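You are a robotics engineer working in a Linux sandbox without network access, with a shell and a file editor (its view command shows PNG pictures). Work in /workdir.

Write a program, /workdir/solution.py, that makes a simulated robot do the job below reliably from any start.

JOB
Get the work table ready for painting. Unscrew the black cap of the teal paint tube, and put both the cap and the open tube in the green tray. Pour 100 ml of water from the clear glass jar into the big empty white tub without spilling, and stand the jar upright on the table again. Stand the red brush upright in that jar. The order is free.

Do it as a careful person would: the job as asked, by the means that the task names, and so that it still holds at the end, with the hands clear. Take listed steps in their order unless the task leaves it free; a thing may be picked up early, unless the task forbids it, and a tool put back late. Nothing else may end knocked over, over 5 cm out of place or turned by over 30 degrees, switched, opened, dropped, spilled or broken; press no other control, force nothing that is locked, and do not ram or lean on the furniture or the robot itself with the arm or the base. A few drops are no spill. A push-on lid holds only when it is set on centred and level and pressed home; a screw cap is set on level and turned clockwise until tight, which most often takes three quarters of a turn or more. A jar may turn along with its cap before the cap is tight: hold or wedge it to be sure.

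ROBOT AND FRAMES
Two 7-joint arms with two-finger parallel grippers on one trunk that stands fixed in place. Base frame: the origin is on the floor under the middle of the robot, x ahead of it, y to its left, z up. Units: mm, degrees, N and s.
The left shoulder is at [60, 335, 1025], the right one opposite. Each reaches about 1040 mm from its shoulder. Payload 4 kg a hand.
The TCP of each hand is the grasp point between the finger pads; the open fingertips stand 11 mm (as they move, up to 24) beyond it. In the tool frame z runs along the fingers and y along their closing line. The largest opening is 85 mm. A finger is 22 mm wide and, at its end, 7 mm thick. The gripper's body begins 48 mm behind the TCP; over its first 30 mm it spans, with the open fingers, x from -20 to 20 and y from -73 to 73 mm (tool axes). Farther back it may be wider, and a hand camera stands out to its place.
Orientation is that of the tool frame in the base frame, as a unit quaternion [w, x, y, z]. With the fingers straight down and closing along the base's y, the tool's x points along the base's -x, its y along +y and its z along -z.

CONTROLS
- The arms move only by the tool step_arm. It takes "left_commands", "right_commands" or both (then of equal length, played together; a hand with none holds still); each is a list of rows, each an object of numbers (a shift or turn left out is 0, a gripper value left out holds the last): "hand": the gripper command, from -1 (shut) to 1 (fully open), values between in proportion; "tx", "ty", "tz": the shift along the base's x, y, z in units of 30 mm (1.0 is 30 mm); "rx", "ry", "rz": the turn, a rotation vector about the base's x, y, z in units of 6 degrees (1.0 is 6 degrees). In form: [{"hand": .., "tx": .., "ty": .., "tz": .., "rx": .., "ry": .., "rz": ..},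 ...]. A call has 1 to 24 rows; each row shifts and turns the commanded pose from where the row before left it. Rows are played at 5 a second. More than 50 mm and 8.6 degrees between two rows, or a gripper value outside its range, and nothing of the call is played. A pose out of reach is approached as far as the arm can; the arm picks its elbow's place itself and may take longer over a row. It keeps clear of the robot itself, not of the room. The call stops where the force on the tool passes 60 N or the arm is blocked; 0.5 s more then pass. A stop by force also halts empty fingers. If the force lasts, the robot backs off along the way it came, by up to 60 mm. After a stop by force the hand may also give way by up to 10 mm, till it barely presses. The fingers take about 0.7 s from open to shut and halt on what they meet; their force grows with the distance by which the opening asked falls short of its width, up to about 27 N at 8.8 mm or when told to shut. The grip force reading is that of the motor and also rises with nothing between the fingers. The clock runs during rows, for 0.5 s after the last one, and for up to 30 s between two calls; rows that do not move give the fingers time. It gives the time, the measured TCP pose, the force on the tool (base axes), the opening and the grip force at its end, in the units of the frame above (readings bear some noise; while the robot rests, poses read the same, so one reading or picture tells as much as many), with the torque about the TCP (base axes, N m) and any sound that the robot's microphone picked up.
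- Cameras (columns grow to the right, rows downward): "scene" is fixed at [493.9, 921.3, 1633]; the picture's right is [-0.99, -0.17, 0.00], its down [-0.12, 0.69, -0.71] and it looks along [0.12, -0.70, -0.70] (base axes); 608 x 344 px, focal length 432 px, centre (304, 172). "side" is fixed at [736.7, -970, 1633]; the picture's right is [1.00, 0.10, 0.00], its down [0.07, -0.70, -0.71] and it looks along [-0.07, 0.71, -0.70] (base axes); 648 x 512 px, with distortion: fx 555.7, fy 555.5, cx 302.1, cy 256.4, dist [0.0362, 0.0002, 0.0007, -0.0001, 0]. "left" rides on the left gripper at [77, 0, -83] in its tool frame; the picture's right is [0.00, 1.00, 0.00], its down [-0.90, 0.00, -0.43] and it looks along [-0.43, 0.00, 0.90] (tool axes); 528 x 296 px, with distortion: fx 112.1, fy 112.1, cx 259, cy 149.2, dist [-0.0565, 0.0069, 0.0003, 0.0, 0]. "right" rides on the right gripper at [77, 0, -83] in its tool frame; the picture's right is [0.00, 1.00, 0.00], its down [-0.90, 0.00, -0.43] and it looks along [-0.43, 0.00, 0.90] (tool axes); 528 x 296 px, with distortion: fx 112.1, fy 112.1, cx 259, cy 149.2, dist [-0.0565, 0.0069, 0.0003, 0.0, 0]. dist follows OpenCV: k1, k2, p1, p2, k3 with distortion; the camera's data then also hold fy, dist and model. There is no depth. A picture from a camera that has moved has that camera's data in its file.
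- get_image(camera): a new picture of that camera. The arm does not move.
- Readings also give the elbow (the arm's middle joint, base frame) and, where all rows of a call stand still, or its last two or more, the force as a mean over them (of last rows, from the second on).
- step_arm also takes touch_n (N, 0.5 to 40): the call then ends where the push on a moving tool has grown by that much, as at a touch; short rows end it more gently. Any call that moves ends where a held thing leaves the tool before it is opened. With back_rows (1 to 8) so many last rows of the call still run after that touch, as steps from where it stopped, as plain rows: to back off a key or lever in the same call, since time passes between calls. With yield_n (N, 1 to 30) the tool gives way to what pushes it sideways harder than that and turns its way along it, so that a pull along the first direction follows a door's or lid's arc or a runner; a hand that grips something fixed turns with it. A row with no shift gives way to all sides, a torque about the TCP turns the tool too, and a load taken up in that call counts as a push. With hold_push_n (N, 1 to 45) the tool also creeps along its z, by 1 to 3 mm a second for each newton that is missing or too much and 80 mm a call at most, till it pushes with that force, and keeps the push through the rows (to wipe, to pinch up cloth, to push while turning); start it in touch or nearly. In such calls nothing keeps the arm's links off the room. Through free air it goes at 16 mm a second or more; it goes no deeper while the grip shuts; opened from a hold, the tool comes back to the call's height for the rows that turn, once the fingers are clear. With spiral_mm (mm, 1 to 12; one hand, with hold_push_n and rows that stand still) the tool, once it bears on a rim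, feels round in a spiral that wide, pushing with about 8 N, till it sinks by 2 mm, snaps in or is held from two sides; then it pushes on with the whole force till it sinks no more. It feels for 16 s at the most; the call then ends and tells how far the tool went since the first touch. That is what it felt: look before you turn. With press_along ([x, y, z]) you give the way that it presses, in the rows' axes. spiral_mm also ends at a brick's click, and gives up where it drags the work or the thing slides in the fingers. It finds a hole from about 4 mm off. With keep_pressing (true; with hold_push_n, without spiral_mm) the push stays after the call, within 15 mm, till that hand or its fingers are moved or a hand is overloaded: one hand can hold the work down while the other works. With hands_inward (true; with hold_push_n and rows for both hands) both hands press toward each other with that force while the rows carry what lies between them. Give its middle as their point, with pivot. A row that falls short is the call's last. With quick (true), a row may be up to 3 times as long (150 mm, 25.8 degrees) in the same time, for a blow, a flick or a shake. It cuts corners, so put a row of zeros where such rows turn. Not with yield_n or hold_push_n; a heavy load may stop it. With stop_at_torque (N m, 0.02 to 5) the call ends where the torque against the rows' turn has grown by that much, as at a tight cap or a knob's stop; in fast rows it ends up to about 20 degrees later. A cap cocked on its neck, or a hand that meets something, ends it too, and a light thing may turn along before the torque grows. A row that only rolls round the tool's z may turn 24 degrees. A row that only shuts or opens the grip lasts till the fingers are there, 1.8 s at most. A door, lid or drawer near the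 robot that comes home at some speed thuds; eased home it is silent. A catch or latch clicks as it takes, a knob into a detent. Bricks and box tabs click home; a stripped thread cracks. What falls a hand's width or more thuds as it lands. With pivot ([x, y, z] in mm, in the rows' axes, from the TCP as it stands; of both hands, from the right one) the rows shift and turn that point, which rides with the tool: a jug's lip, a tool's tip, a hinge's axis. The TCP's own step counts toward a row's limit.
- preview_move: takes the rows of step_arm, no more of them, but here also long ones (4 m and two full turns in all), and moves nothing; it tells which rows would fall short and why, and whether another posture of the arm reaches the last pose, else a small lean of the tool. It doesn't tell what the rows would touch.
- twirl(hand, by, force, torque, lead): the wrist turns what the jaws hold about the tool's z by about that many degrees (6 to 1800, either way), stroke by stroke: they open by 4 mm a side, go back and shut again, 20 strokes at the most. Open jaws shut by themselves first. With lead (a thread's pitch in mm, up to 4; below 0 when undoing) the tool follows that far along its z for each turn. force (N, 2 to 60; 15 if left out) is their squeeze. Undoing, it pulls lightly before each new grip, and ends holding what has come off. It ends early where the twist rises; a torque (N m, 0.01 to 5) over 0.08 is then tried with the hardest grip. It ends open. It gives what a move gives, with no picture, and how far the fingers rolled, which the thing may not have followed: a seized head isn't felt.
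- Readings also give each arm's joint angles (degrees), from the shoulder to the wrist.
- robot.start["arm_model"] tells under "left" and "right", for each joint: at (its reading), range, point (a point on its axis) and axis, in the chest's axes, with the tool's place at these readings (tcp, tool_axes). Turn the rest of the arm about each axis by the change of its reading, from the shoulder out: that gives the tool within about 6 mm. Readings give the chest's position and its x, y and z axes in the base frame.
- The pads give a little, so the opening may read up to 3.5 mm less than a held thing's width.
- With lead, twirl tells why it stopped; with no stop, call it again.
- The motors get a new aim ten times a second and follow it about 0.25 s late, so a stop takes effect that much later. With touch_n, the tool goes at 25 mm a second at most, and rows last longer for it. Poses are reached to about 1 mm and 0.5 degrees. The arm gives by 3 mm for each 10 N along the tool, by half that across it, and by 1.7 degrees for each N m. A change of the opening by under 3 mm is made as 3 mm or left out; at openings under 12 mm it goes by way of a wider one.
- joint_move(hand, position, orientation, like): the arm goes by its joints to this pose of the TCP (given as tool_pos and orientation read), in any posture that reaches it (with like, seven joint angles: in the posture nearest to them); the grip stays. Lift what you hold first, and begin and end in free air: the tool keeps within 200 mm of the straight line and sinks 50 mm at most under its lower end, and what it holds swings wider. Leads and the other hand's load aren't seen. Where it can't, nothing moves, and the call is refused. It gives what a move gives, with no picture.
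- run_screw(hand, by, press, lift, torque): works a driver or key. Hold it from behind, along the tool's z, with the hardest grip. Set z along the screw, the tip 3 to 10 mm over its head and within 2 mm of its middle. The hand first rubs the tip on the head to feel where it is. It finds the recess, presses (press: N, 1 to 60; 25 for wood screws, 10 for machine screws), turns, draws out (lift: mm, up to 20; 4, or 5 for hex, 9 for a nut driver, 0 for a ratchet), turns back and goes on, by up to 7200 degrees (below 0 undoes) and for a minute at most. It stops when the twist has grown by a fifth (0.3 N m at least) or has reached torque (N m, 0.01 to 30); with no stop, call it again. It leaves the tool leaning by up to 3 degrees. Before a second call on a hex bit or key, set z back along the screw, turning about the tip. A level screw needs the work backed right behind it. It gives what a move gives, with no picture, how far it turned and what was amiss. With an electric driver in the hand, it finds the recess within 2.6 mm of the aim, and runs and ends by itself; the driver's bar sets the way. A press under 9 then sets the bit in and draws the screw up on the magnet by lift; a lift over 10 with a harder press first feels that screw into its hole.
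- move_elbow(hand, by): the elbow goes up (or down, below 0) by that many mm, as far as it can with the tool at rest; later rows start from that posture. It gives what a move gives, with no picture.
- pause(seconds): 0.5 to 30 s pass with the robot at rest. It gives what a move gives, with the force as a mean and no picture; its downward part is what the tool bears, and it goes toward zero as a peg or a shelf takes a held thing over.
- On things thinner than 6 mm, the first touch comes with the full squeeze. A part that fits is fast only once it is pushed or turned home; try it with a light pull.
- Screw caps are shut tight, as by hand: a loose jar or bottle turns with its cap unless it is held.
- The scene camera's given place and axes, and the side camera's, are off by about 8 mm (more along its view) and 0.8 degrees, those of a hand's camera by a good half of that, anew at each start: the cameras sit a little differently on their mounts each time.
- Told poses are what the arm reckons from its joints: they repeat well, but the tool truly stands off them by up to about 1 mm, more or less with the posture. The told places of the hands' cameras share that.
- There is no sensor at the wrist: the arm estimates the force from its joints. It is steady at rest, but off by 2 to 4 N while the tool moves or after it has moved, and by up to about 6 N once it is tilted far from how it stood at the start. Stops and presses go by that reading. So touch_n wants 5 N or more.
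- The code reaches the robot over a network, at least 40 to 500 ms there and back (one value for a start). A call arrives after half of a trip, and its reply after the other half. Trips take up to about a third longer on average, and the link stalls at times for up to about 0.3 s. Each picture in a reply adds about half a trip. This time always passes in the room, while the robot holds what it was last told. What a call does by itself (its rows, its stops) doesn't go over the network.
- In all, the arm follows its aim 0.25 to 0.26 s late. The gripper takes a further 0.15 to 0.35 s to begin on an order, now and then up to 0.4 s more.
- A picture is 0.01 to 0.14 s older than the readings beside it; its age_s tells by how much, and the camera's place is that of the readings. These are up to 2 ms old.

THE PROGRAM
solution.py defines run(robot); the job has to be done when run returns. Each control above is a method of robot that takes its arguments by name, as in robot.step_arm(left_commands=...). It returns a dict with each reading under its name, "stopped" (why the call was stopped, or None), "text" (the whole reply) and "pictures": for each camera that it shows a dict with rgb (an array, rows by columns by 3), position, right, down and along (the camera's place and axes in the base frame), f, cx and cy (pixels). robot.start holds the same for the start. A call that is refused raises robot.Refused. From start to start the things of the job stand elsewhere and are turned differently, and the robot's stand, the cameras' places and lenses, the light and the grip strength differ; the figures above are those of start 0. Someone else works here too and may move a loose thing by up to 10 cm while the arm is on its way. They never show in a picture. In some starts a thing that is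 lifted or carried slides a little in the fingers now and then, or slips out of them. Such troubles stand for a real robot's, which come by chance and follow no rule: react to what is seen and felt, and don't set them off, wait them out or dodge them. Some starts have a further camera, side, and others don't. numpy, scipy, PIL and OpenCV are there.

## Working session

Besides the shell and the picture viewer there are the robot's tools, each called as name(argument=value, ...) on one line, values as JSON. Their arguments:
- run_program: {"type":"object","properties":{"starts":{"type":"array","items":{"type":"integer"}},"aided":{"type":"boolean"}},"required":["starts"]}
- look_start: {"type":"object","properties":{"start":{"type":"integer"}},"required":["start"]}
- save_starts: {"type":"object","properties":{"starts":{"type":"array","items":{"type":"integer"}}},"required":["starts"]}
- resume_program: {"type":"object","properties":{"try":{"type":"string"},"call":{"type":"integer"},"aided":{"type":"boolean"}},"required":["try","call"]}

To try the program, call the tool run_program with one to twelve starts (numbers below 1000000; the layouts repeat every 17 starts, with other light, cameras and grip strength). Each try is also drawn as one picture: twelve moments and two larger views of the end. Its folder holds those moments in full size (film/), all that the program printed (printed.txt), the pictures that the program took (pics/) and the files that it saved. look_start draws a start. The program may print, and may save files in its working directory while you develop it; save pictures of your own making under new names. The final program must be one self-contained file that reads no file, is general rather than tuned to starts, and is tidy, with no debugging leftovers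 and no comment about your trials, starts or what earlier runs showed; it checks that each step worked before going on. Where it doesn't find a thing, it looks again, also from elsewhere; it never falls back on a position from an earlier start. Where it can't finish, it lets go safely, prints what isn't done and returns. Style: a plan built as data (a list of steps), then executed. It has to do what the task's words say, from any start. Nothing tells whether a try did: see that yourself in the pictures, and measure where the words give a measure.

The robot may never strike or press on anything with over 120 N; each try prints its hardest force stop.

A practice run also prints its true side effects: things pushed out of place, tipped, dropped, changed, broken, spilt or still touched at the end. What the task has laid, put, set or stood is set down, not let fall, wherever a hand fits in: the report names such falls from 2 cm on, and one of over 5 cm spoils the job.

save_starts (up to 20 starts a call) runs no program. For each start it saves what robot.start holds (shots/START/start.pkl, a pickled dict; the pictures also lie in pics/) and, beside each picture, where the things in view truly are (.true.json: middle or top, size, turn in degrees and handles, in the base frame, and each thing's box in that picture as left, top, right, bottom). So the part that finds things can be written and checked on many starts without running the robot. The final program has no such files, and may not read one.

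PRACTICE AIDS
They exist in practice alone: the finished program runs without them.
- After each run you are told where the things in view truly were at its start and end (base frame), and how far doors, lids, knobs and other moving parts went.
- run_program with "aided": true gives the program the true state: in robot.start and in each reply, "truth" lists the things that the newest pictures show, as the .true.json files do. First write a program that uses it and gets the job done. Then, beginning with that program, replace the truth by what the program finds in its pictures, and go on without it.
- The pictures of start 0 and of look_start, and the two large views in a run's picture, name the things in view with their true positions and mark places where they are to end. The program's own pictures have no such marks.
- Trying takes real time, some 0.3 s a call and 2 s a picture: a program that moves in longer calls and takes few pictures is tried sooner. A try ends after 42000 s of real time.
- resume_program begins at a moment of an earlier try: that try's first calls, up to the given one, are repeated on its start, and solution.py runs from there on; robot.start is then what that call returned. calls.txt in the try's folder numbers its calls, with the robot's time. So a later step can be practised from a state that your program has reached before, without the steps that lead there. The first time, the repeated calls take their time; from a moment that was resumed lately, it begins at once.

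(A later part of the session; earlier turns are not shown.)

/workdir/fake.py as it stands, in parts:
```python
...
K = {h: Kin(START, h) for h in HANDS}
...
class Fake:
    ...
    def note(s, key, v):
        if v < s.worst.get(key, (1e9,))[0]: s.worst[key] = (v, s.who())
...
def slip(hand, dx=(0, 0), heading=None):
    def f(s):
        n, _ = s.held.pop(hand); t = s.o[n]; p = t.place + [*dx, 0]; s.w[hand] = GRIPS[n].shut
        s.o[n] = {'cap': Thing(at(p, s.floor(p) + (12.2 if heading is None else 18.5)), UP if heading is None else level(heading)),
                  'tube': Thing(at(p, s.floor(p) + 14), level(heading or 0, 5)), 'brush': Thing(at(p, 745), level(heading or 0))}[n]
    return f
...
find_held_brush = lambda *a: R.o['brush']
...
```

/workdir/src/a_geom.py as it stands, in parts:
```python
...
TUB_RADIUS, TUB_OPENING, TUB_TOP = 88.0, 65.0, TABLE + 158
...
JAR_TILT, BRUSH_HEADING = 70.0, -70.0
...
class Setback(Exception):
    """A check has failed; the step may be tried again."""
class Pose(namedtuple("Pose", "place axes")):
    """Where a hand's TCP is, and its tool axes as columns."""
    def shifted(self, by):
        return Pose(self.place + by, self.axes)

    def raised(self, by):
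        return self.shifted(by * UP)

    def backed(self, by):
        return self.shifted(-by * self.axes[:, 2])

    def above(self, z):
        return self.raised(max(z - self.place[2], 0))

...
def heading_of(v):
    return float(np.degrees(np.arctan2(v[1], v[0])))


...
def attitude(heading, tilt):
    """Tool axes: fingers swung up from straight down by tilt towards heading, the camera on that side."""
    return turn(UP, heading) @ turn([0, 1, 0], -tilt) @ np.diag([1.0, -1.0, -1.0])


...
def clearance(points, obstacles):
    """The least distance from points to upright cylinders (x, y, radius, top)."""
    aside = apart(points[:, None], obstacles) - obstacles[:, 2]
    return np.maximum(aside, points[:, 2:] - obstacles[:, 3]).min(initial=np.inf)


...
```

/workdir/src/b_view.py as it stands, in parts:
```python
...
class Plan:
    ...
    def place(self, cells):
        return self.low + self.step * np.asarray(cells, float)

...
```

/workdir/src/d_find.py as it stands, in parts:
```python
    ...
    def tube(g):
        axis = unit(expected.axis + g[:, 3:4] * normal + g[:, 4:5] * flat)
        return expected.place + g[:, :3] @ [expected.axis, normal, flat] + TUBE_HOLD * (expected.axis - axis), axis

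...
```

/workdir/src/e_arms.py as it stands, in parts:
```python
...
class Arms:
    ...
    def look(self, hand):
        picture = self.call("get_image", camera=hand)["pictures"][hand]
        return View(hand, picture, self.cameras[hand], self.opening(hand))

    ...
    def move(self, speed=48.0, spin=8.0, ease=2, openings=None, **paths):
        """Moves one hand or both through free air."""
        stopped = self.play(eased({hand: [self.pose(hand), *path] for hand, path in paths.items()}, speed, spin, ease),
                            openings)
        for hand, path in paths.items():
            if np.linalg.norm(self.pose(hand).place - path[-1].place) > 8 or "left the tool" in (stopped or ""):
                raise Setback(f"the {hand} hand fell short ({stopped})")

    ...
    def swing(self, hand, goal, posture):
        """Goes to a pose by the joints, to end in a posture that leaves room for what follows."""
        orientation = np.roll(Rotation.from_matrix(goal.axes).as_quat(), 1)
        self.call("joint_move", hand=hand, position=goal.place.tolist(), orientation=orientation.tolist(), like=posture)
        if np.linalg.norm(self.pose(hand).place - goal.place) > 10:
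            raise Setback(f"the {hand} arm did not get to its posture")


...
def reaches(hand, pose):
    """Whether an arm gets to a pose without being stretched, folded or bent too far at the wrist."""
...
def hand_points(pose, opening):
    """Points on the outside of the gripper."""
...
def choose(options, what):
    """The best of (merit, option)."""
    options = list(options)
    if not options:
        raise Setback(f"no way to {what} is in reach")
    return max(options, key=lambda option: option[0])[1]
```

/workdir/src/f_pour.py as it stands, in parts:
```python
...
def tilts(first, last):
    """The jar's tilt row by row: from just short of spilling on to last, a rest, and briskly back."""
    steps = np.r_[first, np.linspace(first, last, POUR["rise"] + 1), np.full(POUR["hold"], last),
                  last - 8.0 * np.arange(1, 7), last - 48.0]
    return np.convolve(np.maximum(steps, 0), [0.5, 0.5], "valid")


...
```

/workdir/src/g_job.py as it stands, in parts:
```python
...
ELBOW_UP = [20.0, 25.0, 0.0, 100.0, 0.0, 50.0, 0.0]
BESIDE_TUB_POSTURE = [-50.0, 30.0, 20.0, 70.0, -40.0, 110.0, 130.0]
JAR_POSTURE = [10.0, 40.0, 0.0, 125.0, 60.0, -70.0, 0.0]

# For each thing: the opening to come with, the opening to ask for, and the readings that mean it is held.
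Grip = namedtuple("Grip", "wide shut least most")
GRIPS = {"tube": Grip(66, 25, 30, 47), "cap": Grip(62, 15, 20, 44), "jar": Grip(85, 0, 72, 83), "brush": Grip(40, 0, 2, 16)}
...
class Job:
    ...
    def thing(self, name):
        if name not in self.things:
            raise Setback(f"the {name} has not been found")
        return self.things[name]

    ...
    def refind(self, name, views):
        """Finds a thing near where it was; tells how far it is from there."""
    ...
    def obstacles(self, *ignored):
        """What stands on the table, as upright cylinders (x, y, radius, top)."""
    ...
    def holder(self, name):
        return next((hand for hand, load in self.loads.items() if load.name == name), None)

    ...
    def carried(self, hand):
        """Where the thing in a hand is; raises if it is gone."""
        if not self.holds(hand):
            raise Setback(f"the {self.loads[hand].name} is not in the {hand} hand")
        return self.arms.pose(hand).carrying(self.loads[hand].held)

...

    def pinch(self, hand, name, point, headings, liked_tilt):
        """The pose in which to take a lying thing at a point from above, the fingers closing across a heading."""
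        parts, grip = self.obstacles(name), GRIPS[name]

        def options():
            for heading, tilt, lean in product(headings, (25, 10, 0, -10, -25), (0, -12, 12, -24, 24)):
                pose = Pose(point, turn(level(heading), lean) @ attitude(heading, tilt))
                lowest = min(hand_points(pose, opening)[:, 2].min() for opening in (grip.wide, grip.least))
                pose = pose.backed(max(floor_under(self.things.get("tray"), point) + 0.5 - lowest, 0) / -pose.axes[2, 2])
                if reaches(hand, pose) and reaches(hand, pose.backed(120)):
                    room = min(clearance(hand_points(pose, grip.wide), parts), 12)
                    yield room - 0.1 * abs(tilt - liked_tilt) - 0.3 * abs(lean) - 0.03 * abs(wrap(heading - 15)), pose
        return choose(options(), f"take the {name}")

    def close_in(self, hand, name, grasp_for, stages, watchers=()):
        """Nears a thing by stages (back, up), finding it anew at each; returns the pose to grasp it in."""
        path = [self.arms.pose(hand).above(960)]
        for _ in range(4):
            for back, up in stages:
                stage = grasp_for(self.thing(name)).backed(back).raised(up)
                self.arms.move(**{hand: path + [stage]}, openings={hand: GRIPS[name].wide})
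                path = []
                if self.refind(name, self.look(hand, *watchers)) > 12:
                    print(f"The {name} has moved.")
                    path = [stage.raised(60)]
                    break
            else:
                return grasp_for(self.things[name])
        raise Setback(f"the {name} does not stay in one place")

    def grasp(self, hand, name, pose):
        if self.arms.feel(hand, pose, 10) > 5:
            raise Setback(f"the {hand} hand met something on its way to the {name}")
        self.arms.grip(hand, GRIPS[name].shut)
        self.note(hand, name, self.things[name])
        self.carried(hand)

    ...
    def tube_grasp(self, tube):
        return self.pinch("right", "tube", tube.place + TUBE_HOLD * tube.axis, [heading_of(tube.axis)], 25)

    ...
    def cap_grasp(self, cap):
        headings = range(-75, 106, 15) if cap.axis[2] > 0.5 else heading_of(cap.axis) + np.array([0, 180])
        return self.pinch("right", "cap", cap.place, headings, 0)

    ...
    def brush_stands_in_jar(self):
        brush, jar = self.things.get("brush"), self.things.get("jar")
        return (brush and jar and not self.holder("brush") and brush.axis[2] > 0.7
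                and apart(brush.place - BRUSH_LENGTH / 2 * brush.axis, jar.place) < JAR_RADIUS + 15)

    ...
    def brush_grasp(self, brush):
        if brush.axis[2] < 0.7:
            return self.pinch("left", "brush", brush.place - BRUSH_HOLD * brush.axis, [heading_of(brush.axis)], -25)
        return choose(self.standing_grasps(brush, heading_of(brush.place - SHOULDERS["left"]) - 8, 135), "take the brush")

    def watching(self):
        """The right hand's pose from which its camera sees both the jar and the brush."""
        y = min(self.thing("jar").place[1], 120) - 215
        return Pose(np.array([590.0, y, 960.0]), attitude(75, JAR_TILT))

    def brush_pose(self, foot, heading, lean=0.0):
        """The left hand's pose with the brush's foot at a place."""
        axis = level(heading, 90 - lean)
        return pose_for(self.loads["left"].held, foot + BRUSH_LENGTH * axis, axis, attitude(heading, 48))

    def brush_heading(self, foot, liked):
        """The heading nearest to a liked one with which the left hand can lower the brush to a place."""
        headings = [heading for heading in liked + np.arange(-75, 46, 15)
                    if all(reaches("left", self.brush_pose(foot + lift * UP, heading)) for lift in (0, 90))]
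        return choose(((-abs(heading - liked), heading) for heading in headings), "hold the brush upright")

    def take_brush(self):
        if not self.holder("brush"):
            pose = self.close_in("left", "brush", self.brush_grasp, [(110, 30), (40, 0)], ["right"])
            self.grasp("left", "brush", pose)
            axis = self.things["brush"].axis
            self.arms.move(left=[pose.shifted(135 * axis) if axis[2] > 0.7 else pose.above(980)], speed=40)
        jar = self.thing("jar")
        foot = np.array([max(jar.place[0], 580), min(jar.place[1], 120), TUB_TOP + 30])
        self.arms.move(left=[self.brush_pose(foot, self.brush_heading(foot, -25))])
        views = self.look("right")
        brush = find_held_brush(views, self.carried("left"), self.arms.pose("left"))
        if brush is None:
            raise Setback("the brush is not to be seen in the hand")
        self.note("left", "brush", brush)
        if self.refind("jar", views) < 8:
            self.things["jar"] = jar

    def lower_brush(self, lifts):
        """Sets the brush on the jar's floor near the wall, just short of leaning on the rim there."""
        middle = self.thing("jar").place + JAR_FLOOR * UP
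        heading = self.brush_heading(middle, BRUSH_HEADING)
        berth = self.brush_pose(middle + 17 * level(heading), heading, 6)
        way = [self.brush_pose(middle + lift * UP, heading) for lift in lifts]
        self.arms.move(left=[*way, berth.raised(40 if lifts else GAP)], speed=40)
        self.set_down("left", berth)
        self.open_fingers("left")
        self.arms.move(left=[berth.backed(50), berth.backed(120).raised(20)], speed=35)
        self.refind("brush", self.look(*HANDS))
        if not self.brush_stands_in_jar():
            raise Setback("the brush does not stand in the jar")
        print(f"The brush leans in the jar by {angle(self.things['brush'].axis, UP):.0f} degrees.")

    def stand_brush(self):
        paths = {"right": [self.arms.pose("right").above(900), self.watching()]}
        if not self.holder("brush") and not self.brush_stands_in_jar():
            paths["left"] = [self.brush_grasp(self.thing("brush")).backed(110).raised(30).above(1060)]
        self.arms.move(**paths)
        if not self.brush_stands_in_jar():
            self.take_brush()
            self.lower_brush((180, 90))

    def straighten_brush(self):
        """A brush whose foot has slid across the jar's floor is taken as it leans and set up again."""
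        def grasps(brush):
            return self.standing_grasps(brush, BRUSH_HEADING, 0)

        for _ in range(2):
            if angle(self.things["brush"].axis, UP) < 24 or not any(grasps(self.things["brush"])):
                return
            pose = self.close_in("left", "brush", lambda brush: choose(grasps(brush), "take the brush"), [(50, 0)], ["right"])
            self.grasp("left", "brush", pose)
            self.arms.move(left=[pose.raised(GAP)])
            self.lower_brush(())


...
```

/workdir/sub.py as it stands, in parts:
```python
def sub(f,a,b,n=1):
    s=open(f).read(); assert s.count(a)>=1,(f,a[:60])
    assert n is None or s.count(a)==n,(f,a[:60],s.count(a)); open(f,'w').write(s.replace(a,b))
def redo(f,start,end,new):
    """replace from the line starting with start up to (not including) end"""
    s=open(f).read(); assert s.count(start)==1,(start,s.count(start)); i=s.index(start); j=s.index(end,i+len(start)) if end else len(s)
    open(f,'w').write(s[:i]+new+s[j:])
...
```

```bash
cd /workdir && cat src/d_find.py
```

```text
# ---------------------------------------------------------------- finding the things

# From where to where along y each hand can take things.
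LEFT_REACH, RIGHT_REACH = (-380, 480), (-620, 440)

# The cap is black, or shines with the ceiling's light, but is never green: its tone, step and share on each floor.
CAP_LOOKS = {TABLE: ("dark", 0.8, 0.5), TRAY_FLOOR: ("plain", 0.4, -1.0)}


def area(known, size, step, y=(-660, 600)):
    """The plan to search for a thing of a size: round where it was last seen, or else all that can be reached."""
    if known is None:
        return Plan((330, y[0]), (1050, y[1]), step)
    return Plan(known.place[:2] - 110 - size, known.place[:2] + 110 + size, step)


def last_seen(known):
    return [known.place[:2]] if known else []


def tray_rim(centre, heading, inset=0.0):
    along, across = (TRAY_LENGTH / 2 - inset) * level(heading), (TRAY_WIDTH / 2 - inset) * level(heading + 90)
    sides = (along, across), (-across, along), (-along, -across), (across, -along)
    return np.concatenate([line(centre + a + 0.88 * b, centre + a - 0.88 * b, 12) for a, b in sides], -2)


def find_tray(views, known):
    def score(g):
        rim = tray_rim(at(g, TRAY_RIM), g[:, 2])
        return (outline(views, "tray", 0.5, lambda view: rim)
                + 0.5 * filling(views, "tray", tray_rim(at(g, TRAY_RIM), g[:, 2], 12)))

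    plan = area(known, 220, 6)
    spots = plan.peaks(plan.mean(plan.blend(views, TRAY_RIM, "tray"), 0, 150), 1, 0)
    if known:
        spots += [known.place[:2], *ring(known.place, 70, 6)[:, :2]]
    headings = heading_of(known.axis) + np.array([-15, 0, 15]) if known else range(0, 180, 30)
    g, quality = best_of(climb(score, [*spot, heading], [24, 24, 12]) for spot in spots for heading in headings)
    return Thing(at(g, TABLE), level(g[2]), quality) if quality > 0.52 else None


def find_tub(views, known):
    def score(g):
        top = at(g, TUB_TOP)
        return (outline(views, "white", 0.4, lambda view: ring(top, TUB_RADIUS))
                - outline(views, "white", 0.2, lambda view: ring(top, TUB_OPENING))) / 2

    plan = area(known, TUB_RADIUS + 15, 5)
    rings = plan.discs(views, TUB_TOP, "white", 0.4, TUB_RADIUS) - plan.discs(views, TUB_TOP, "white", 0.2, TUB_OPENING)
    g, quality = best_of(climb(score, spot, [8, 8]) for spot in plan.peaks(rings, 3, 40) + last_seen(known))
    return Thing(at(g, TABLE), UP, quality) if quality > 0.3 else None


def tube_score(views, centre, axis, flat, capped):
    """How well a tube fits; its crimped tail lies along flat."""
    def body(view):
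        shoulder = arc(view, centre + TUBE_SHOULDER * axis, axis, TUBE_RADIUS)
        half = 27 * flat * np.sign(((shoulder[..., -1, :] - shoulder[..., 0, :]) * flat).sum(-1, keepdims=True))
        return joined(line(centre - TUBE_TAIL * axis - half, centre - TUBE_TAIL * axis + half, 9), shoulder, 14)

    def cap(view):
        return cylinder(view, centre + CAP_SEAT * axis, axis, CAP_LENGTH, CAP_RADIUS, False)

    teal = outline(views, "teal", 0.6, body)
    return (teal + 0.6 * outline(views, "dark", 1.0, cap)) / 1.6 if capped else teal


def find_tube(views, known, tray, capped):
    """The teal tube lying on the table or in the tray."""
    def score(g):
        return tube_score(views, at(g, floor + 14), level(g[:, 2], 5), level(g[:, 2] + 90), capped)

    plan, floor = area(known, 110, 4), floor_under(tray, known.place) if known else TABLE
    fits = [climb(score, [*known.place[:2], heading_of(known.axis)], [8, 8, 6])] if known else []
    teal = plan.blend(views, floor + 20, "teal")
    for spot in plan.peaks(plan.mean(teal, 0, 45), 2, 110):
        weights = teal * (teal > 0.35) * (apart(plan.xy, spot) < 110)
        if weights.sum() > 40:
            middle = np.average(plan.xy.reshape(-1, 2), 0, weights.ravel())
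            way = np.linalg.eigh(np.cov(plan.xy.reshape(-1, 2).T, aweights=weights.ravel()))[1][:, 1]
            fits += [climb(score, [*(middle + 14 * w), heading_of(w)], [10, 10, 8]) for w in (way, -way)]
    g, quality = best_of(fits)
    if fits and floor_under(tray, g) != floor:
        floor = floor_under(tray, g)
        g, quality = climb(score, g, [8, 8, 4])
    return Thing(at(g, floor + 14), level(g[2], 5), quality) if quality > 0.3 else None


def surface_score(views, middle):
    """How well the bluish disc of the water fits."""
    return outline(views, "blue", 0.12, lambda view: ring(middle, JAR_BORE))


def find_jar(views, known, water, obstacles):
    """The jar by its bluish water and greenish glass; water is about the height of the water over the table."""
    def score(g):
        foot, surface = at(g, TABLE), at(g, TABLE + g[:, 2])
        coloured = soft(np.abs(filling(views, "green", ring(surface, 22, 12)) - 0.1), 0.12, 0.3)
        return (surface_score(views, surface)
                + 0.5 * outline(views, "green", 0.08, lambda view: cylinder(view, foot, UP, JAR_HEIGHT, JAR_RADIUS))
                + 0.5 * outline(views, "dark", 0.25, lambda view: cylinder(view, foot, UP, g[:, 2], JAR_RADIUS))
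                - coloured - 0.1 * soft(np.abs(g[:, 2] - water), 0, 6)) / 2

    plan = area(known, JAR_RADIUS + 15, 4)
    discs = (plan.discs(views, TABLE + water, "blue", 0.12, JAR_BORE)
             + 0.5 * plan.discs(views, TABLE + JAR_HEIGHT, "green", 0.08, JAR_RADIUS))
    discs[(apart(plan.xy[:, :, None], obstacles) < obstacles[:, 2] + JAR_RADIUS - 12).any(-1)] = -1
    spots = plan.peaks(discs, 4 if known else 10, 30) + last_seen(known)
    g, _ = best_of(climb(score, [*spot, water], [8, 8, 8], 3) for spot in spots)
    g, quality = climb(score, g, [3, 3, 4], 5)
    return Thing(at(g, TABLE), UP, quality, g[2]) if quality > 0.31 else None


def gauge_jar(views, jar):
    """The jar from close by; the water's height is measured down from the rim, so that the camera's errors cancel."""
    def surface(g):
        return outline(views, "blue", 0.25, lambda view: ring(at(g, TABLE + g[:, 2]), JAR_BORE, 96))

    def far_rim(view):
        return rims[:, None] + JAR_RADIUS * level(heading_of(g - view.place) + np.linspace(-75, 75, 48))

    g, _ = best_of(climb(surface, [*jar.place[:2], water], [3, 3, 3], 2) for water in np.arange(15, JAR_HEIGHT - 5, 6))
    g, quality = climb(surface, g, [1.5, 1.5, 2])
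    rims = at(g, TABLE + JAR_HEIGHT) + np.outer(np.arange(-5, 5, 0.1), UP)
    rim = rims[outline(views, "green", 0.12, far_rim, closed=False).argmax()]
    return Thing(at(g, TABLE), UP, quality, g[2] + TABLE + JAR_HEIGHT - rim[2]) if quality > 0.2 else None


def rod_score(views, start, end):
    return evidence(views, lambda view: redder(view, line(start, end, 20), unit(end - start)), 0.8 * min(len(views), 2))


def handle_end(views, start, axis, quality):
    """Where the red handle ends, going from start along axis."""
    points = line(start, start + 150 * axis, 151)
    profile = evidence(views, lambda view: redder(view, points[:, None], axis))
    return points[np.cumsum(profile - 0.4 * quality).argmax()]


def brush_top(point, axis):
    """The upper end of a brush that stands in a pot or jar and passes through a point."""
    return point + (BRUSH_LENGTH - (point[2] - TABLE - 6) / axis[2]) * axis


def standing_brush(views, known):
    def rod(g):
        return at(g, 890), unit(at(g[..., 2:], 1))

    def score(g):
        middle, axis = rod(g)
        return rod_score(views, middle - 40 * axis, middle + 45 * axis) - soft(axis[:, 2], 0.92, 0.6)

    plan = area(known, 60, 5, LEFT_REACH)
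    rods = line(plan.points(875), plan.points(905), 3)
    spots = plan.peaks(evidence(views, lambda view: redder(view, rods, UP), 1.6), 6, 30)
    if known:
        spots.append((known.place - 70 * known.axis)[:2])
    g, _ = best_of(climb(score, [*spot, 0, 0], [8, 8, 0.12, 0.12], 5) for spot in spots)
    g, quality = climb(score, g, [2, 2, 0.05, 0.05])
    middle, axis = rod(g)
    return Thing(brush_top(middle, axis), axis, quality)


def lying_brush(views, known):
    """Of the red handle's two ends, the free one has no tan bristles beyond it."""
    def score(g):
        return rod_score(views, at(g, TABLE + 5) - 60 * level(g[:, 2]), at(g, TABLE + 5) + 60 * level(g[:, 2]))

    plan = area(known, 150, 3, LEFT_REACH)
    red = plan.blend(views, TABLE + 5, "red")
    spots = plan.peaks(plan.mean(np.minimum(red - cv2.medianBlur(cv2.medianBlur(red, 5), 5), 0.5), 0, 40), 5, 60)
    g, _ = best_of(climb(score, [*spot, heading], [14, 14, 10], 4) for spot in spots for heading in range(0, 180, 20))
    g, quality = climb(score, g, [2, 2, 2])
    ends = [(handle_end(views, at(g, TABLE + 5), way, quality), way) for way in level(g[2] + np.array([0, 180]))]
    end, axis = max(ends, key=lambda end: filling(views, "blue", line(end[0] + 42 * end[1], end[0] + 54 * end[1], 6)))
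    return Thing(end, axis, quality)


def brush_in_jar(views, jar):
    def rod(g):
        return at(jar.place[:2] + g[:, :2], TABLE + JAR_HEIGHT), unit(at(g[:, 2:], 1))

    def score(g):
        mouth, axis = rod(g)
        return rod_score(views, mouth, mouth + 95 * axis)

    g, quality = best_of(climb(score, [*(28 * way), *(lean * way)], [6, 6, 0.1, 0.1], 5)
                         for way in level(np.arange(0, 360, 30))[:, :2] for lean in (0.2, 0.5))
    mouth, axis = (x[0] for x in rod(g[None]))
    return Thing(brush_top(mouth, axis), axis, quality)


def find_brush(views, known, jar):
    """The red brush in the jar, in its pot or on the table: its place is that of the handle's end."""
    def fits():
        if jar and known and apart(known.place, jar.place) < 150:
            yield brush_in_jar(views, jar)
        yield standing_brush(views, known)
        yield lying_brush(views, known)

    return next((brush for brush in fits() if brush.quality > 0.42), None)


def cap_fits(views, spot, floor):
    """The cap standing, and lying on its side, as they fit best near a spot."""
    tone, step, either = CAP_LOOKS[floor]

    def score(base, axis):
        return outline(views, tone, step, lambda view: cylinder(view, base, axis, CAP_LENGTH, CAP_RADIUS), either=either)

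    def lying(g):
        return score(at(g, floor + CAP_RADIUS) - CAP_LENGTH / 2 * level(g[:, 2]), level(g[:, 2]))

    g, quality = climb(lambda g: score(at(g, floor), UP), spot, [10, 10], 5)
    yield Thing(at(g, floor + CAP_LENGTH / 2), UP, quality), quality
    g, quality = best_of(climb(lying, [*g, heading], [5, 5, 30], 5) for heading in (0, 90))
    yield Thing(at(g, floor + CAP_RADIUS), level(g[2]), quality), quality - 0.04


def find_cap(views, known, tray, obstacles):
    """The loose cap, on the table or in the tray and clear of what else stands there."""
    plan, fits = area(None, CAP_RADIUS, 4, RIGHT_REACH), []
    for floor, (tone, step, _) in CAP_LOOKS.items():
        for spot in last_seen(known) or plan.peaks(plan.discs(views, floor + 16, tone, step, CAP_RADIUS), 12, 30):
            if floor_under(tray, spot) == floor and clearance(at(spot, floor)[None], obstacles) > 3:
                fits += cap_fits(views, spot, floor)
    cap, quality = best_of(fits)
    return cap if quality > 0.38 else None


def find_pots(views):
    """The middles of the lids of the paint pots."""
    plan = Plan((450, -350), (950, 400), 5)
    spots = plan.peaks(plan.discs(views, POT_TOP, "white", 0.4, POT_RADIUS), 8, 60)
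    fits = [climb(lambda g: outline(views, "white", 0.4, lambda view: ring(at(g, POT_TOP), POT_RADIUS)), spot, [8, 8], 4)
            for spot in spots]
    return [g for g, quality in fits if quality > 0.3]


def find_held_tube(views, expected, flat):
    """The capped tube between the fingers, where it may have slid or swung; flat is their closing line."""
    normal = np.cross(expected.axis, flat)

    def tube(g):
        axis = unit(expected.axis + g[:, 3:4] * normal + g[:, 4:5] * flat)
        return expected.place + g[:, :3] @ [expected.axis, normal, flat] + TUBE_HOLD * (expected.axis - axis), axis

    def score(g):
        return tube_score(views, *tube(g), flat, True)

    g, quality = best_of(climb(score, [along, 0, 0, swing, 0], [3, 3, 1, 0.06, 0], 3)
                         for along in (-18, -9, 0, 9, 18) for swing in (-0.3, -0.15, 0, 0.15, 0.3))
    g, quality = climb(score, g, [1.5, 1.5, 1, 0.03, 0.02])
    return Thing(*(x[0] for x in tube(g[None])), quality) if quality > 0.25 else None


def find_held_jar(views, expected, water):
    """The jar between the fingers, where it may have slid down."""
    feet = expected.place - np.outer(np.arange(-6, JAR_HEIGHT - JAR_HOLD + 10), UP)
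    scores = surface_score(views, feet + water * UP)
    return Thing(feet[scores.argmax()], UP, scores.max()) if scores.max() > 0.18 else None


def find_held_brush(views, expected, pose):
    """The brush hanging from the fingers, between whose pads it may have swung."""
    closing = pose.axes[:, 1]
    across = np.cross(closing, expected.axis)

    def rod(g):
        return pose.place + g[:, :2] @ [across, closing], unit(expected.axis + g[:, 2:] * across)

    def score(g):
        held, axis = rod(g)
        return rod_score(views, held - 20 * axis, held - 80 * axis)

    g, quality = best_of(climb(score, [0, 0, swing], [4, 0, 0.05], 4) for swing in np.arange(-4, 5) / 10)
    held, axis = (x[0] for x in rod(g[None]))
    return Thing(held + BRUSH_HOLD * axis, axis, quality) if quality > 0.25 else None
```

```bash
cd /workdir && cat fake.py fk.py ev.py evs.sh sub.py
```

```text
"""Offline kinematic stand-in: runs the real job code against truth, reports postures and clearances."""
import glob, pickle, sys, builtins
exec(''.join(open(f).read() for f in sorted(glob.glob('/workdir/src/*.py'))))
from kin import Kin
np.set_printoptions(precision=0, suppress=True, linewidth=200)
START = pickle.load(open('/workdir/shots/0/start.pkl', 'rb')); LAY = pickle.load(open('/workdir/layouts.pk', 'rb'))
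K = {h: Kin(START, h) for h in HANDS}
def seg(a, b, n): return a + (b - a) * np.linspace(0, 1, n)[:, None]
class Fake:
    class Refused(Exception): pass
    def __init__(s, lay, verbose=False, events=None):
        t = LAY[lay]; t = {x['name']: x for x in t} if isinstance(t, list) else t
        d = pickle.load(open(f'/workdir/shots/{lay}/start.pkl', 'rb'))
        s.q = {h: np.array(d[h + '_joint angles']) for h in HANDS}; s.w = {h: 85.0 for h in HANDS}
        C = s.C = np.array(t['work table']['top'])
        c = lambda n: np.array(t[n]['centre'], float)
        ax = level(20, 82)
        s.o = dict(tray=Thing(at(c('letter tray'), TABLE), level(t['letter tray']['yaw'])), tub=Thing(at(c('mixing tub'), TABLE), UP),
                   jar=Thing(at(c('rinsing jar'), TABLE), UP, 1, 63.0), tube=Thing(c('paint tube'), level(45, 5)), brush=Thing(c('flat brush') + 108 * ax, ax))
        s.pots = [C[:2] + p for p in ((-85, -80), (-50, 12), (-90, 108), (-55, 210))]
        s.held = {}; s.t = 0; s.verbose = verbose; s.worst = {}; s.notes = []; s.events = events or {}; s.n = 0; s.wet = None
        s.start = s.read()
    def pose(s, h): return Pose(*K[h].fk(s.q[h])[:2])
    def read(s, stopped=None, text=''):
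        r = dict(t=s.t, stopped=stopped, text=text, pictures={})
        for h in HANDS:
            p = s.pose(h); r.update({h + '_tool_pos': p.place, h + '_orientation': np.roll(Rotation.from_matrix(p.axes).as_quat(), 1), h + '_gripper_width': s.w[h], h + '_joint angles': s.q[h].copy()})
        return r
    def who(s):
        f = sys._getframe(); out = []
        while f:
            if isinstance(f.f_locals.get('self'), Job) and f.f_code.co_name[0] != '<': out.append(f.f_code.co_name)
            f = f.f_back
        return '<'.join(out[:2])
    def parts(s):
        P = {'table': [(0, 0, 9000, TABLE - 3)], 'pots': [(*p, POT_RADIUS, POT_TOP) for p in s.pots], 'cup': [(*(s.C[:2] + (45, 60)), 42, 845)],
             'spray': [(*(s.C[:2] + (80, 305)), 50, 965)], 'stand': [(942, -700, 40, 2000)], 'rack': [(s.C[0] + x, s.C[1] + 640, 60, 1800) for x in (-120, -40, 40)]}
        held = [n for n, _ in s.held.values()]
        for n, t in s.o.items():
            if n in held: continue
            if n == 'tray': P[n] = [(*p[:2], 4, TRAY_RIM) for p in tray_rim(t.place, heading_of(t.axis), 4)]
            elif n == 'tube': P[n] = [(*(t.place + k * t.axis)[:2], 20, t.place[2] + 20) for k in range(-60, 70, 10)]
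            elif n == 'brush': P[n] = [(*(t.place - k * t.axis)[:2], 6, (t.place - k * t.axis)[2]) for k in range(0, 200, 20)]
            else: P[n] = [(*t.place[:2], *{'tub': (TUB_RADIUS, TUB_TOP), 'jar': (JAR_RADIUS, 840), 'cap': (18, t.place[2] + 12)}[n])]
        return {k: np.array(v, float) for k, v in P.items()}
    def points(s, h):
        x, R, P, A = K[h].fk(s.q[h]); p = Pose(x, R)
        arm = np.concatenate([seg(P[1], P[3], 8), seg(P[3], P[5], 8), seg(P[5], p.backed(200).place, 4)])
        cam = x + np.array([[77 + a, b, -83 + c] for a in (-15, 15) for b in (-22, 22) for c in (-15, 15)]) @ R.T
        return arm, np.concatenate([hand_points(p, s.w[h]), cam])
    def load_points(s, h):
        n, held = s.held[h]; t = s.pose(h).carrying(held); s.o[n] = t
        side = np.linalg.svd(t.axis[None])[2][1:]; a = np.radians(np.arange(0, 360, 30)); circ = np.c_[np.cos(a), np.sin(a)] @ side
        if n == 'jar': return np.concatenate([t.place + z * t.axis + JAR_RADIUS * circ for z in (0, 50, 100)])
        if n == 'brush': return seg(t.place, t.place - 216 * t.axis, 12)
        if n == 'cap': return np.concatenate([t.place + z * t.axis + CAP_RADIUS * circ for z in (-12.2, 12.2)])
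        return np.concatenate([[t.place - 75 * t.axis - 7 * UP], t.place + 52 * t.axis + 18.5 * circ])
    def note(s, key, v):
        if v < s.worst.get(key, (1e9,))[0]: s.worst[key] = (v, s.who())
    def check(s, hands):
        parts = s.parts(); pts = {h: s.points(h) for h in HANDS}
        for h in hands:
            arm, hand = pts[h]
            for k, o in parts.items():
                s.note((h[0] + '-arm', k), clearance(arm, o) - 47)
                if not (k == s.target.get(h)): s.note((h[0] + '-hand', k), clearance(hand, o))
                if h in s.held and k != 'table' and (s.held[h][0], k) not in (('brush', 'cup'), ('brush', 'jar')): s.note((s.held[h][0], k), clearance(s.load_points(h), o))
            if h in s.held: s.load_points(h)
            s.note((h[0], 'limit'), np.min(np.minimum(s.q[h] - K[h].rng[:, 0], K[h].rng[:, 1] - s.q[h])) + 5)
            s.note((h[0], 'J2'), s.q[h][1] + 10)
        d = lambda a, b: np.linalg.norm(a[:, None] - b, axis=2).min()
        (a, b), (c, e) = pts['left'], pts['right']
        s.note(('arms', ''), min(d(a, c) - 94, d(a, e) - 47, d(b, c) - 47, d(b, e)))
    target = {}
    def fingers(s, h, w):
        p = s.pose(h)
        if h in s.held:
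            if w > s.w[h] + 3:
                n, _ = s.held.pop(h); s.w[h] = w; s.target = {**s.target, h: n}
                if n == 'cap': s.o[n] = Thing(at(s.o[n].place, s.floor(s.o[n].place) + 12.2), UP)
            return
        if w < s.w[h]:
            for n, t in s.o.items():
                grasp, width = {'tube': (t.place + 43 * t.axis, 36.3), 'jar': (t.place + 42 * UP, 77.5), 'brush': (t.place - 55 * t.axis, 8.5), 'cap': (t.place, 36.5)}.get(n, (None, 0))
                if grasp is not None and w < width and np.linalg.norm(grasp - p.place) < 26: s.held[h] = (n, p.own(t)); s.w[h] = width; return
        s.w[h] = w
    def floor(s, p): return TRAY_FLOOR if inside(s.o['tray'], p) > 0 else TABLE
    def done(s, what, hands, stopped=None, text=''):
        s.t += 0.8; s.n += 1
        if s.verbose: builtins.print(s.n, 't%.0f' % s.t, what, s.who(), *['%s%s q%s' % (h[0], s.pose(h).place, s.q[h]) for h in hands], stopped or '')
        for key, fn in list(s.events.items()):
            if key[0] in s.who():
                if key[1] <= 0: fn(s)
                else: s.events[(key[0], key[1] - 1)] = fn
                del s.events[key]
        return s.read(stopped, text)
    def step_arm(s, touch_n=None, **c):
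        rows = {k[:-9]: v for k, v in c.items()}; aim = {h: s.pose(h) for h in rows}; n = len(next(iter(rows.values())))
        assert all(len(v) == n for v in rows.values()) and 1 <= n <= 24
        for i in range(n):
            s.t += 0.2
            for h in rows:
                r = rows[h][i]; d = 30 * np.array([r.get(k, 0) for k in ('tx', 'ty', 'tz')]); w = 6 * np.array([r.get(k, 0) for k in ('rx', 'ry', 'rz')])
                if np.linalg.norm(d) > 50 or np.linalg.norm(w) > (24 if np.linalg.norm(d) < 0.01 and np.linalg.norm(np.cross(w, aim[h].axes[:, 2])) < 0.3 else 8.6): raise s.Refused(f'row too long {d} {w}')
                aim[h] = Pose(aim[h].place + d, Rotation.from_rotvec(np.radians(w)).as_matrix() @ aim[h].axes)
                q, e, _ = K[h].ik(aim[h].place, aim[h].axes, s.q[h], 30)
                s.note((h[0], 'jump'), 45 - np.abs(q - s.q[h]).max()); s.q[h] = q
                if e > 3: s.notes.append(f'{h} out of reach {e:.0f} in {s.who()} q{q}'); return s.done('rows', rows)
                if 'hand' in r: s.fingers(h, (r['hand'] + 1) * 42.5); s.t += 0.4
            s.check(rows)
            for h in rows:
                if touch_n and h in s.held:
                    low = s.load_points(h); low = low[low[:, 2].argmin()]
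                    if low[2] <= (743.5 if s.held[h][0] == 'brush' else s.floor(low)) + 0.5: return s.done('rows', rows, 'touch')
        return s.done('rows%d' % n, rows)
    def joint_move(s, hand, position, orientation, like):
        R = Rotation.from_quat(np.roll(orientation, -1)).as_matrix(); q, e, _ = K[hand].ik(np.array(position), R, like, 200, np.array(like))
        if e > 1: raise s.Refused('no posture')
        q0 = s.q[hand]; z = min(s.pose(hand).place[2], position[2])
        for a in np.linspace(0, 1, 15):
            s.q[hand] = q0 + a * (q - q0)
            if s.pose(hand).place[2] > z - 50: w = dict(s.worst); s.check([hand]); s.worst.update({k: v for k, v in w.items() if k[1] == 'J2'})
        s.worst.pop((hand[0], 'J2'), None) if q0[1] < 0 else None
        s.t += 2 + np.abs(q - q0).max() / 30
        return s.done('swing', [hand])
    def twirl(s, hand, **k):
        p, t = s.pose(hand), s.o['tube']; s.t += 29
        assert np.linalg.norm(t.place + 87.5 * t.axis - p.place) < 8
        s.q[hand][6] = -153; s.o['cap'] = Thing(t.place + 75 * t.axis, -t.axis); s.held[hand] = ('cap', s.pose(hand).own(s.o['cap'])); s.w[hand] = 36.5
        return s.done('twirl', [hand], 'come off', 'come off')
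    def pause(s, seconds): s.t += seconds; return s.done('pause', [])
def slip(hand, dx=(0, 0), heading=None):
    def f(s):
        n, _ = s.held.pop(hand); t = s.o[n]; p = t.place + [*dx, 0]; s.w[hand] = GRIPS[n].shut
        s.o[n] = {'cap': Thing(at(p, s.floor(p) + (12.2 if heading is None else 18.5)), UP if heading is None else level(heading)),
                  'tube': Thing(at(p, s.floor(p) + 14), level(heading or 0, 5)), 'brush': Thing(at(p, 745), level(heading or 0))}[n]
    return f
def slide(hand, by):
    def g(s): n, h = s.held[hand]; s.held[hand] = (n, h._replace(place=h.place - by * h.axis)); s.load_points(hand)
    def f(s): s.events[('', 0)] = g
    return f
def slump(s): j = s.o['jar'].place; a = level(-60, 56); s.o['brush'] = Thing(j + 7 * UP - 28 * level(-60) + 216 * a, a)
def push(name, dx):
    def f(s): s.o[name] = s.o[name]._replace(place=s.o[name].place + [*dx, 0])
    return f
R = None
Arms.look = lambda self, hand: hand
calibrate = lambda views: ({}, 999)
find_pots = lambda views: R.pots
def _find(self, name, views, known=None): return R.o.get(name)
Job.find = _find
find_held_tube = lambda *a: R.o['tube']
find_held_brush = lambda *a: R.o['brush']
gauge_jar = lambda views, jar: R.o['jar']
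_close0 = Job.close_in
def _close(self, hand, name, *a, **k): R.target = {**R.target, hand: name}; return _close0(self, hand, name, *a, **k)
Job.close_in = _close
_tip0 = Job.tip
find_held_jar = lambda *a: R.o['jar']
def _tip(self, track):
    R.wet = R.wet or R.t; w = self.water; _tip0(self, track)
    n, h = R.held['right']; R.held['right'] = (n, h._replace(water=w - outflow(w, track) / ML_PER_MM)); R.load_points('right')
Job.tip = _tip
OUT = []
print = lambda *a: (OUT.append(' '.join(map(str, a))), builtins.print('   >>>', *a) if R.verbose else None)
def sim(lay, verbose=False, events=None, limit=8):
    global R
    R = Fake(lay, verbose, events); OUT.clear(); run(R)
    bad = {k: v for k, v in R.worst.items() if v[0] < limit and not (k[1] == 'table' and k[0].endswith('hand') and v[0] > 0)}
    builtins.print(f'L{lay} t{R.t:.0f} wet{R.t - (R.wet or R.t):.0f}', '|'.join(o for o in OUT if 'given 100' not in o and 'by 6 deg' not in o)[:300], R.notes[:2] or '', ' '.join(f'{k[0]}/{k[1]}:{v[0]:.0f}@{v[1]}' for k, v in bad.items()))
if __name__ == '__main__':
    for lay in map(int, sys.argv[1:]) if sys.argv[1:] else range(17): sim(lay, len(sys.argv) == 2)
import sys, fake
fake._log=lambda *a:None
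for f in sys.argv[1].split(','): exec(open(f).read(), fake.__dict__)
fake.Fake.start=None
for lay in map(int,sys.argv[2:]): fake.sim(lay,len(sys.argv)==3)
from fake import *
import fake
E_={'jarslide':lambda:{('gauge',0):None}}
which=sys.argv[1]; lays=list(map(int,sys.argv[2:])) or range(0,17)
for lay in lays:
    ev={'jarslide':{('grasp<take_jar',1):slide('right',40)},
        'capdrop':{('unscrew_cap',4):slip('left',(0,0))},
        'capfar':{('unscrew_cap',4):slip('left',(-130,-120),30)},
        'tubedrop':{('put_in_tray',0):slip('right',(0,0),120)},
        'tubedrop2':{('take_tube',2):slip('right',(-20,-20),-150)},
        'brushslide':{('stand_brush',2):slide('left',25)},
        'brushdrop':{('stand_brush',4):slip('left',(-30,-10),40)},'brushdrop2':{('stand_brush',4):slip('left',(-70,-40),-130)},'slump':{('open_fingers<lower_brush',0):slump},'none':{}}[which]
    fake.sim(lay,len(lays)==1,ev)
#!/bin/bash
cd /workdir
for w in "$@"; do (python3 ev.py $w 0 1 3 5 6 9 10 13 15 > /tmp/e_$w.txt 2>&1) & [ $(jobs -r | wc -l) -ge 2 ] && wait -n; done; wait
for w in "$@"; do echo "== $w"; sed -E "s/ l-hand\/tray:[3-7]@open_fingers<put_in_tray//; s/Setback in '[^']*'://g; s/ the (cap|tube|brush) is not in the (left|right) hand.\|The [a-z]* is out of the [a-z]* hand.\|/LOST /" /tmp/e_$w.txt | cut -c1-300 | tail -12; done
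def sub(f,a,b,n=1):
    s=open(f).read(); assert s.count(a)>=1,(f,a[:60])
    assert n is None or s.count(a)==n,(f,a[:60],s.count(a)); open(f,'w').write(s.replace(a,b))
def redo(f,start,end,new):
    """replace from the line starting with start up to (not including) end"""
    s=open(f).read(); assert s.count(start)==1,(start,s.count(start)); i=s.index(start); j=s.index(end,i+len(start)) if end else len(s)
    open(f,'w').write(s[:i]+new+s[j:])
A,B,C,D,E,F,G=['/workdir/src/'+n for n in ('a_geom.py','b_view.py','c_fit.py','d_find.py','e_arms.py','f_pour.py','g_job.py')]
```

```bash
cd /workdir && cp -r src src_bak5 && cat > ed4.py <<'EOF'
from sub import *
sub(G,'def pinch(self, hand, name, point, headings, liked_tilt):\n        """The pose in which to take a lying thing at a point from above, the fingers closing across a heading."""',
      'def pinch(self, hand, name, point, headings, tilts):\n        """The pose in which to take a lying thing from above, across one of some headings; the first tilt is liked best."""')
sub(G,'product(headings, (25, 10, 0, -10, -25), (0, -12, 12, -24, 24))','product(headings, tilts, (0, -12, 12, -24, 24))')
sub(G,'abs(tilt - liked_tilt)','abs(tilt - tilts[0])')
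sub(G,'[heading_of(tube.axis)], 25)','[heading_of(tube.axis)], (25, 10, 0, -10, -25))')
sub(G,'cap.place, headings, 0)','cap.place, headings, (0, 10, -10, 25, -25))')
sub(G,'[heading_of(brush.axis)], -25)','[heading_of(brush.axis)], (-25, -10, 0))')
redo(G,'        path = [self.arms.pose(hand).above(960)]\n','        raise Setback(f"the {name} does not stay','''        for _ in range(4):
            for number, (back, up) in enumerate(stages):
                stage = grasp_for(self.thing(name)).backed(back).raised(up)
                way = [] if number else [self.arms.pose(hand).above(960), stage.above(960)]
                self.arms.move(**{hand: [*way, stage]}, openings={hand: GRIPS[name].wide})
                if self.refind(name, self.look(hand, *watchers)) > 12:
                    print(f"The {name} has moved.")
                    break
            else:
                return grasp_for(self.things[name])
''')
redo(G,'    def brush_heading(self, foot, liked):','    def lower_brush','''    def brush_heading(self, foot, liked):
        """The heading nearest to a liked one with which the left hand can lower the brush to a place."""
        def options():
            for heading in range(-115, 36, 15):
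                pose = self.brush_pose(foot, heading)
                if reaches("left", pose) and reaches("left", pose.raised(90)):
                    room = min(clearance(hand_points(pose.backed(back), 40), self.obstacles("jar")) for back in (0, 120))
                    yield 10 * min(room, 10) - abs(heading - liked), heading
        return choose(options(), "hold the brush upright")

    def take_brush(self):
        brush = self.thing("brush")
        stage = self.brush_grasp(brush).backed(110).raised(30)
        if brush.axis[2] > 0.7:
            self.arms.move(left=[stage.above(1060)], right=self.way_to_watch())
        else:
            self.arms.move(right=self.way_to_watch())
            self.arms.swing("left", stage.above(1000), ELBOW_UP)
        pose = self.close_in("left", "brush", self.brush_grasp, [(110, 30), (40, 0)], ["right"])
        self.grasp("left", "brush", pose)
        axis = self.things["brush"].axis
        self.arms.move(left=[pose.shifted(135 * axis) if axis[2] > 0.7 else pose.above(1050)], speed=40)

    def see_held_brush(self):
        """Holds the brush upright before the right hand's camera, which sees the jar as well."""
        jar = self.thing("jar")
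        foot = np.array([max(jar.place[0], 580), min(jar.place[1], 120), TUB_TOP + 30])
        show = self.brush_pose(foot, self.brush_heading(foot, -25))
        if self.carried("left").axis[2] > 0.7:
            self.arms.move(left=[show])
        else:
            self.arms.swing("left", show, BRUSH_POSTURE)
        views = self.look("right")
        brush = find_held_brush(views, self.carried("left"), self.arms.pose("left"))
        if brush is None:
            raise Setback("the brush is not to be seen in the hand")
        self.note("left", "brush", brush)
        if self.refind("jar", views) < 8:
            self.things["jar"] = jar

''')
redo(G,'    def watching(self):','    def brush_pose','''    def way_to_watch(self):
        """The right hand's way to where its camera sees both the jar and the brush."""
        y = min(self.thing("jar").place[1], 120) - 215
        return [self.arms.pose("right").above(900), Pose(np.array([590.0, y, 960.0]), attitude(75, JAR_TILT))]

''')
redo(G,'    def stand_brush(self):','    def straighten_brush','''    def stand_brush(self):
        if self.holder("brush") or self.brush_stands_in_jar():
            self.arms.move(right=self.way_to_watch())
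        else:
            self.take_brush()
        if self.holder("brush"):
            self.see_held_brush()
            self.lower_brush((180, 90))

''')
sub(G,'JAR_POSTURE = [10.0, 40.0, 0.0, 125.0, 60.0, -70.0, 0.0]\n','JAR_POSTURE = [10.0, 40.0, 0.0, 125.0, 60.0, -70.0, 0.0]\nBRUSH_POSTURE = [-20.0, 30.0, 0.0, 100.0, -70.0, 60.0, 100.0]\n')
EOF
python3 ed4.py && python3 fake.py 3 | grep -E "brush|^L" | cut -c1-200; python3 -c "
from fake import *
print=builtins.print
print(K['left'].rng)"
```

```text
48 t153 rows15 take_brush<stand_brush l[ 758.   70. 1060.] q[ 21.  33.  11.  80. -52.  28.  51.] r[ 590. -263.  960.] q[-17.  47.  13.  95. 105. -88. -36.] 
51 t159 rows9 grasp<take_brush l[828.  23. 907.] q[ 17.  53.   1.  71. -63.  16.  65.] 
52 t161 rows1 grasp<take_brush l[828.  23. 907.] q[ 17.  53.   1.  71. -63.  16.  65.] 
53 t162 rows5 take_brush<stand_brush l[ 846.   29. 1041.] q[ 24.  47.  20.  57. -51.  36.  41.] 
54 t165 rows7 see_held_brush<stand_brush l[ 580.  -48. 1089.] q[ 81.  22.  52. 105. -40.   8.  22.] 
55 t168 rows11 lower_brush<stand_brush l[442. -80. 944.] q[ -8.  40. -60. 119. -43.  -8.  84.] 
56 t170 rows6 set_down<lower_brush l[441. -80. 916.] q[ -8.  47. -61. 121. -40. -14.  85.] 
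57 t171 rows set_down<lower_brush l[441. -80. 904.] q[ -8.  49. -62. 121. -38. -16.  85.] touch
58 t173 rows1 open_fingers<lower_brush l[441. -80. 904.] q[ -8.  49. -62. 121. -38. -16.  85.] 
59 t175 rows5 lower_brush<stand_brush l[ 410.    6. 1002.] q[-33.  27. -72. 126. -42.   8.  83.] 
   >>> The brush leans in the jar by 6 degrees.
L3 t175 wet47 The job is done.  l-hand/tray:6@open_fingers<put_in_tray l/jump:8@lower_brush<stand_brush
[[-175.  175.]
 [-126.  126.]
 [-175.  175.]
 [   2.  145.]
 [-175.  175.]
 [-117.  117.]
 [-175.  175.]]
```

```bash
cd /workdir && (python3 fake.py > /tmp/nom.txt 2>&1 &) ; ./evs.sh brushdrop brushdrop2; sed -E "s/ l-hand\/tray:[3-7]@open_fingers<put_in_tray//" /tmp/nom.txt | cut -c1-200
```

```text
== brushdrop
  File "<string>", line 798, in play
  File "<string>", line 768, in call
  File "/workdir/fake.py", line 115, in step_arm
    return s.done('rows%d' % n, rows)
           ~~~~~~^^^^^^^^^^^^^^^^^^^^
  File "/workdir/fake.py", line 93, in done
    if key[1] <= 0: fn(s)
                    ~~^^^
  File "/workdir/fake.py", line 134, in f
    n, _ = s.held.pop(hand); t = s.o[n]; p = t.place + [*dx, 0]; s.w[hand] = GRIPS[n].shut
           ~~~~~~~~~~^^^^^^
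KeyError: 'left'
== brushdrop2
  File "<string>", line 798, in play
  File "<string>", line 768, in call
  File "/workdir/fake.py", line 115, in step_arm
    return s.done('rows%d' % n, rows)
           ~~~~~~^^^^^^^^^^^^^^^^^^^^
  File "/workdir/fake.py", line 93, in done
    if key[1] <= 0: fn(s)
                    ~~^^^
  File "/workdir/fake.py", line 134, in f
    n, _ = s.held.pop(hand); t = s.o[n]; p = t.place + [*dx, 0]; s.w[hand] = GRIPS[n].shut
           ~~~~~~~~~~^^^^^^
KeyError: 'left'
```

```bash
cd /workdir && python3 - <<'EOF'
from sub import *
sub('ev.py',"'brushslide':{('stand_brush',2)","'brushslide':{('grasp<take_brush',1)")
sub('ev.py',"'brushdrop':{('stand_brush',4):slip('left',(-30,-10),40)},'brushdrop2':{('stand_brush',4):slip('left',(-70,-40),-130)}","'brushdrop':{('see_held_brush',0):slip('left',(40,-60),lay*47)},'brushdrop2':{('take_brush<stand_brush',1):slip('left',(-20,-110),lay*47+100)}")
EOF
./evs.sh brushdrop brushdrop2; sed -E "s/ l-hand\/tray:[3-7]@open_fingers<put_in_tray//" /tmp/nom.txt | cut -c1-200
```

```text
== brushdrop
L0 t276 wet149 LOST  joint_move was refused: no posture.| joint_move was refused: no posture.|Setback in 'stand the brush in the  
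L1 t253 wet128 LOST  the left hand fell short (None).| the left hand fell short (None).|  ['left out of reach 11 in lower_brush<stand_brush q[  15.   61.   31.  145. -134.  117.  175.]', 'left out of reach 8 in lift_clear<regroup q[  14.   61.   32.  145. -132.  117.  175.]'] l/limit:5@lower_brush<s
L3 t238 wet110 LOST The job is done.  l-hand/pots:-35@take_brush<stand_brush brush/pots:-24@take_brush<stand_brush
L5 t231 wet104 LOST The job is done.  l-hand/jar:-17@grasp<take_brush l/limit:7@see_held_brush<stand_brush brush/pots:-24@grasp<take_brush
L6 t320 wet196 LOST  the brush is not in the left hand.|The brush is out of the left hand.| the brush is not in the left hand.|Th 
L9 t232 wet105 LOST The job is done.  arms/:8@see_held_brush<stand_brush
L10 t336 wet210 LOST  the brush is not in the left hand.|The brush is out of the left hand.| the brush is not in the left hand.|Th  l-hand/jar:-27@grasp<take_brush
L13 t330 wet201 LOST  the brush is not in the left hand.|The brush is out of the left hand.| the brush is not in the left hand.|Th ['left out of reach 5 in lift_clear<regroup q[ 44.  65.   0.   2.  15. 106.  69.]', 'left out of reach 5 in lift_clear<regroup q[ 44.  65.   0.   2.  15. 106.  69.]'] l/
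L15 t275 wet147 LOST  joint_move was refused: no posture.| joint_move was refused: no posture.|Setback in 'stand the brush in the  
== brushdrop2
L0 t253 wet126 LOST  no way to take the brush is in reach.| no way to take the brush is in reach.|Setback in 'stand the brush in  
L1 t250 wet125 LOST  no way to take the brush is in reach.| no way to take the brush is in reach.|Setback in 'stand the brush in  
L3 t254 wet126 LOST  no way to take the brush is in reach.| no way to take the brush is in reach.|Setback in 'stand the brush in  
L5 t252 wet125 LOST  no way to take the brush is in reach.| no way to take the brush is in reach.|Setback in 'stand the brush in   
L6 t248 wet124 LOST  no way to take the brush is in reach.| no way to take the brush is in reach.|Setback in 'stand the brush in  
L9 t252 wet125 LOST  no way to take the brush is in reach.| no way to take the brush is in reach.|Setback in 'stand the brush in  
L10 t251 wet125 LOST  no way to take the brush is in reach.| no way to take the brush is in reach.|Setback in 'stand the brush in   
L13 t255 wet126 LOST  no way to take the brush is in reach.| no way to take the brush is in reach.|Setback in 'stand the brush in   
L15 t253 wet125 LOST  no way to take the brush is in reach.| no way to take the brush is in reach.|Setback in 'stand the brush in  
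```

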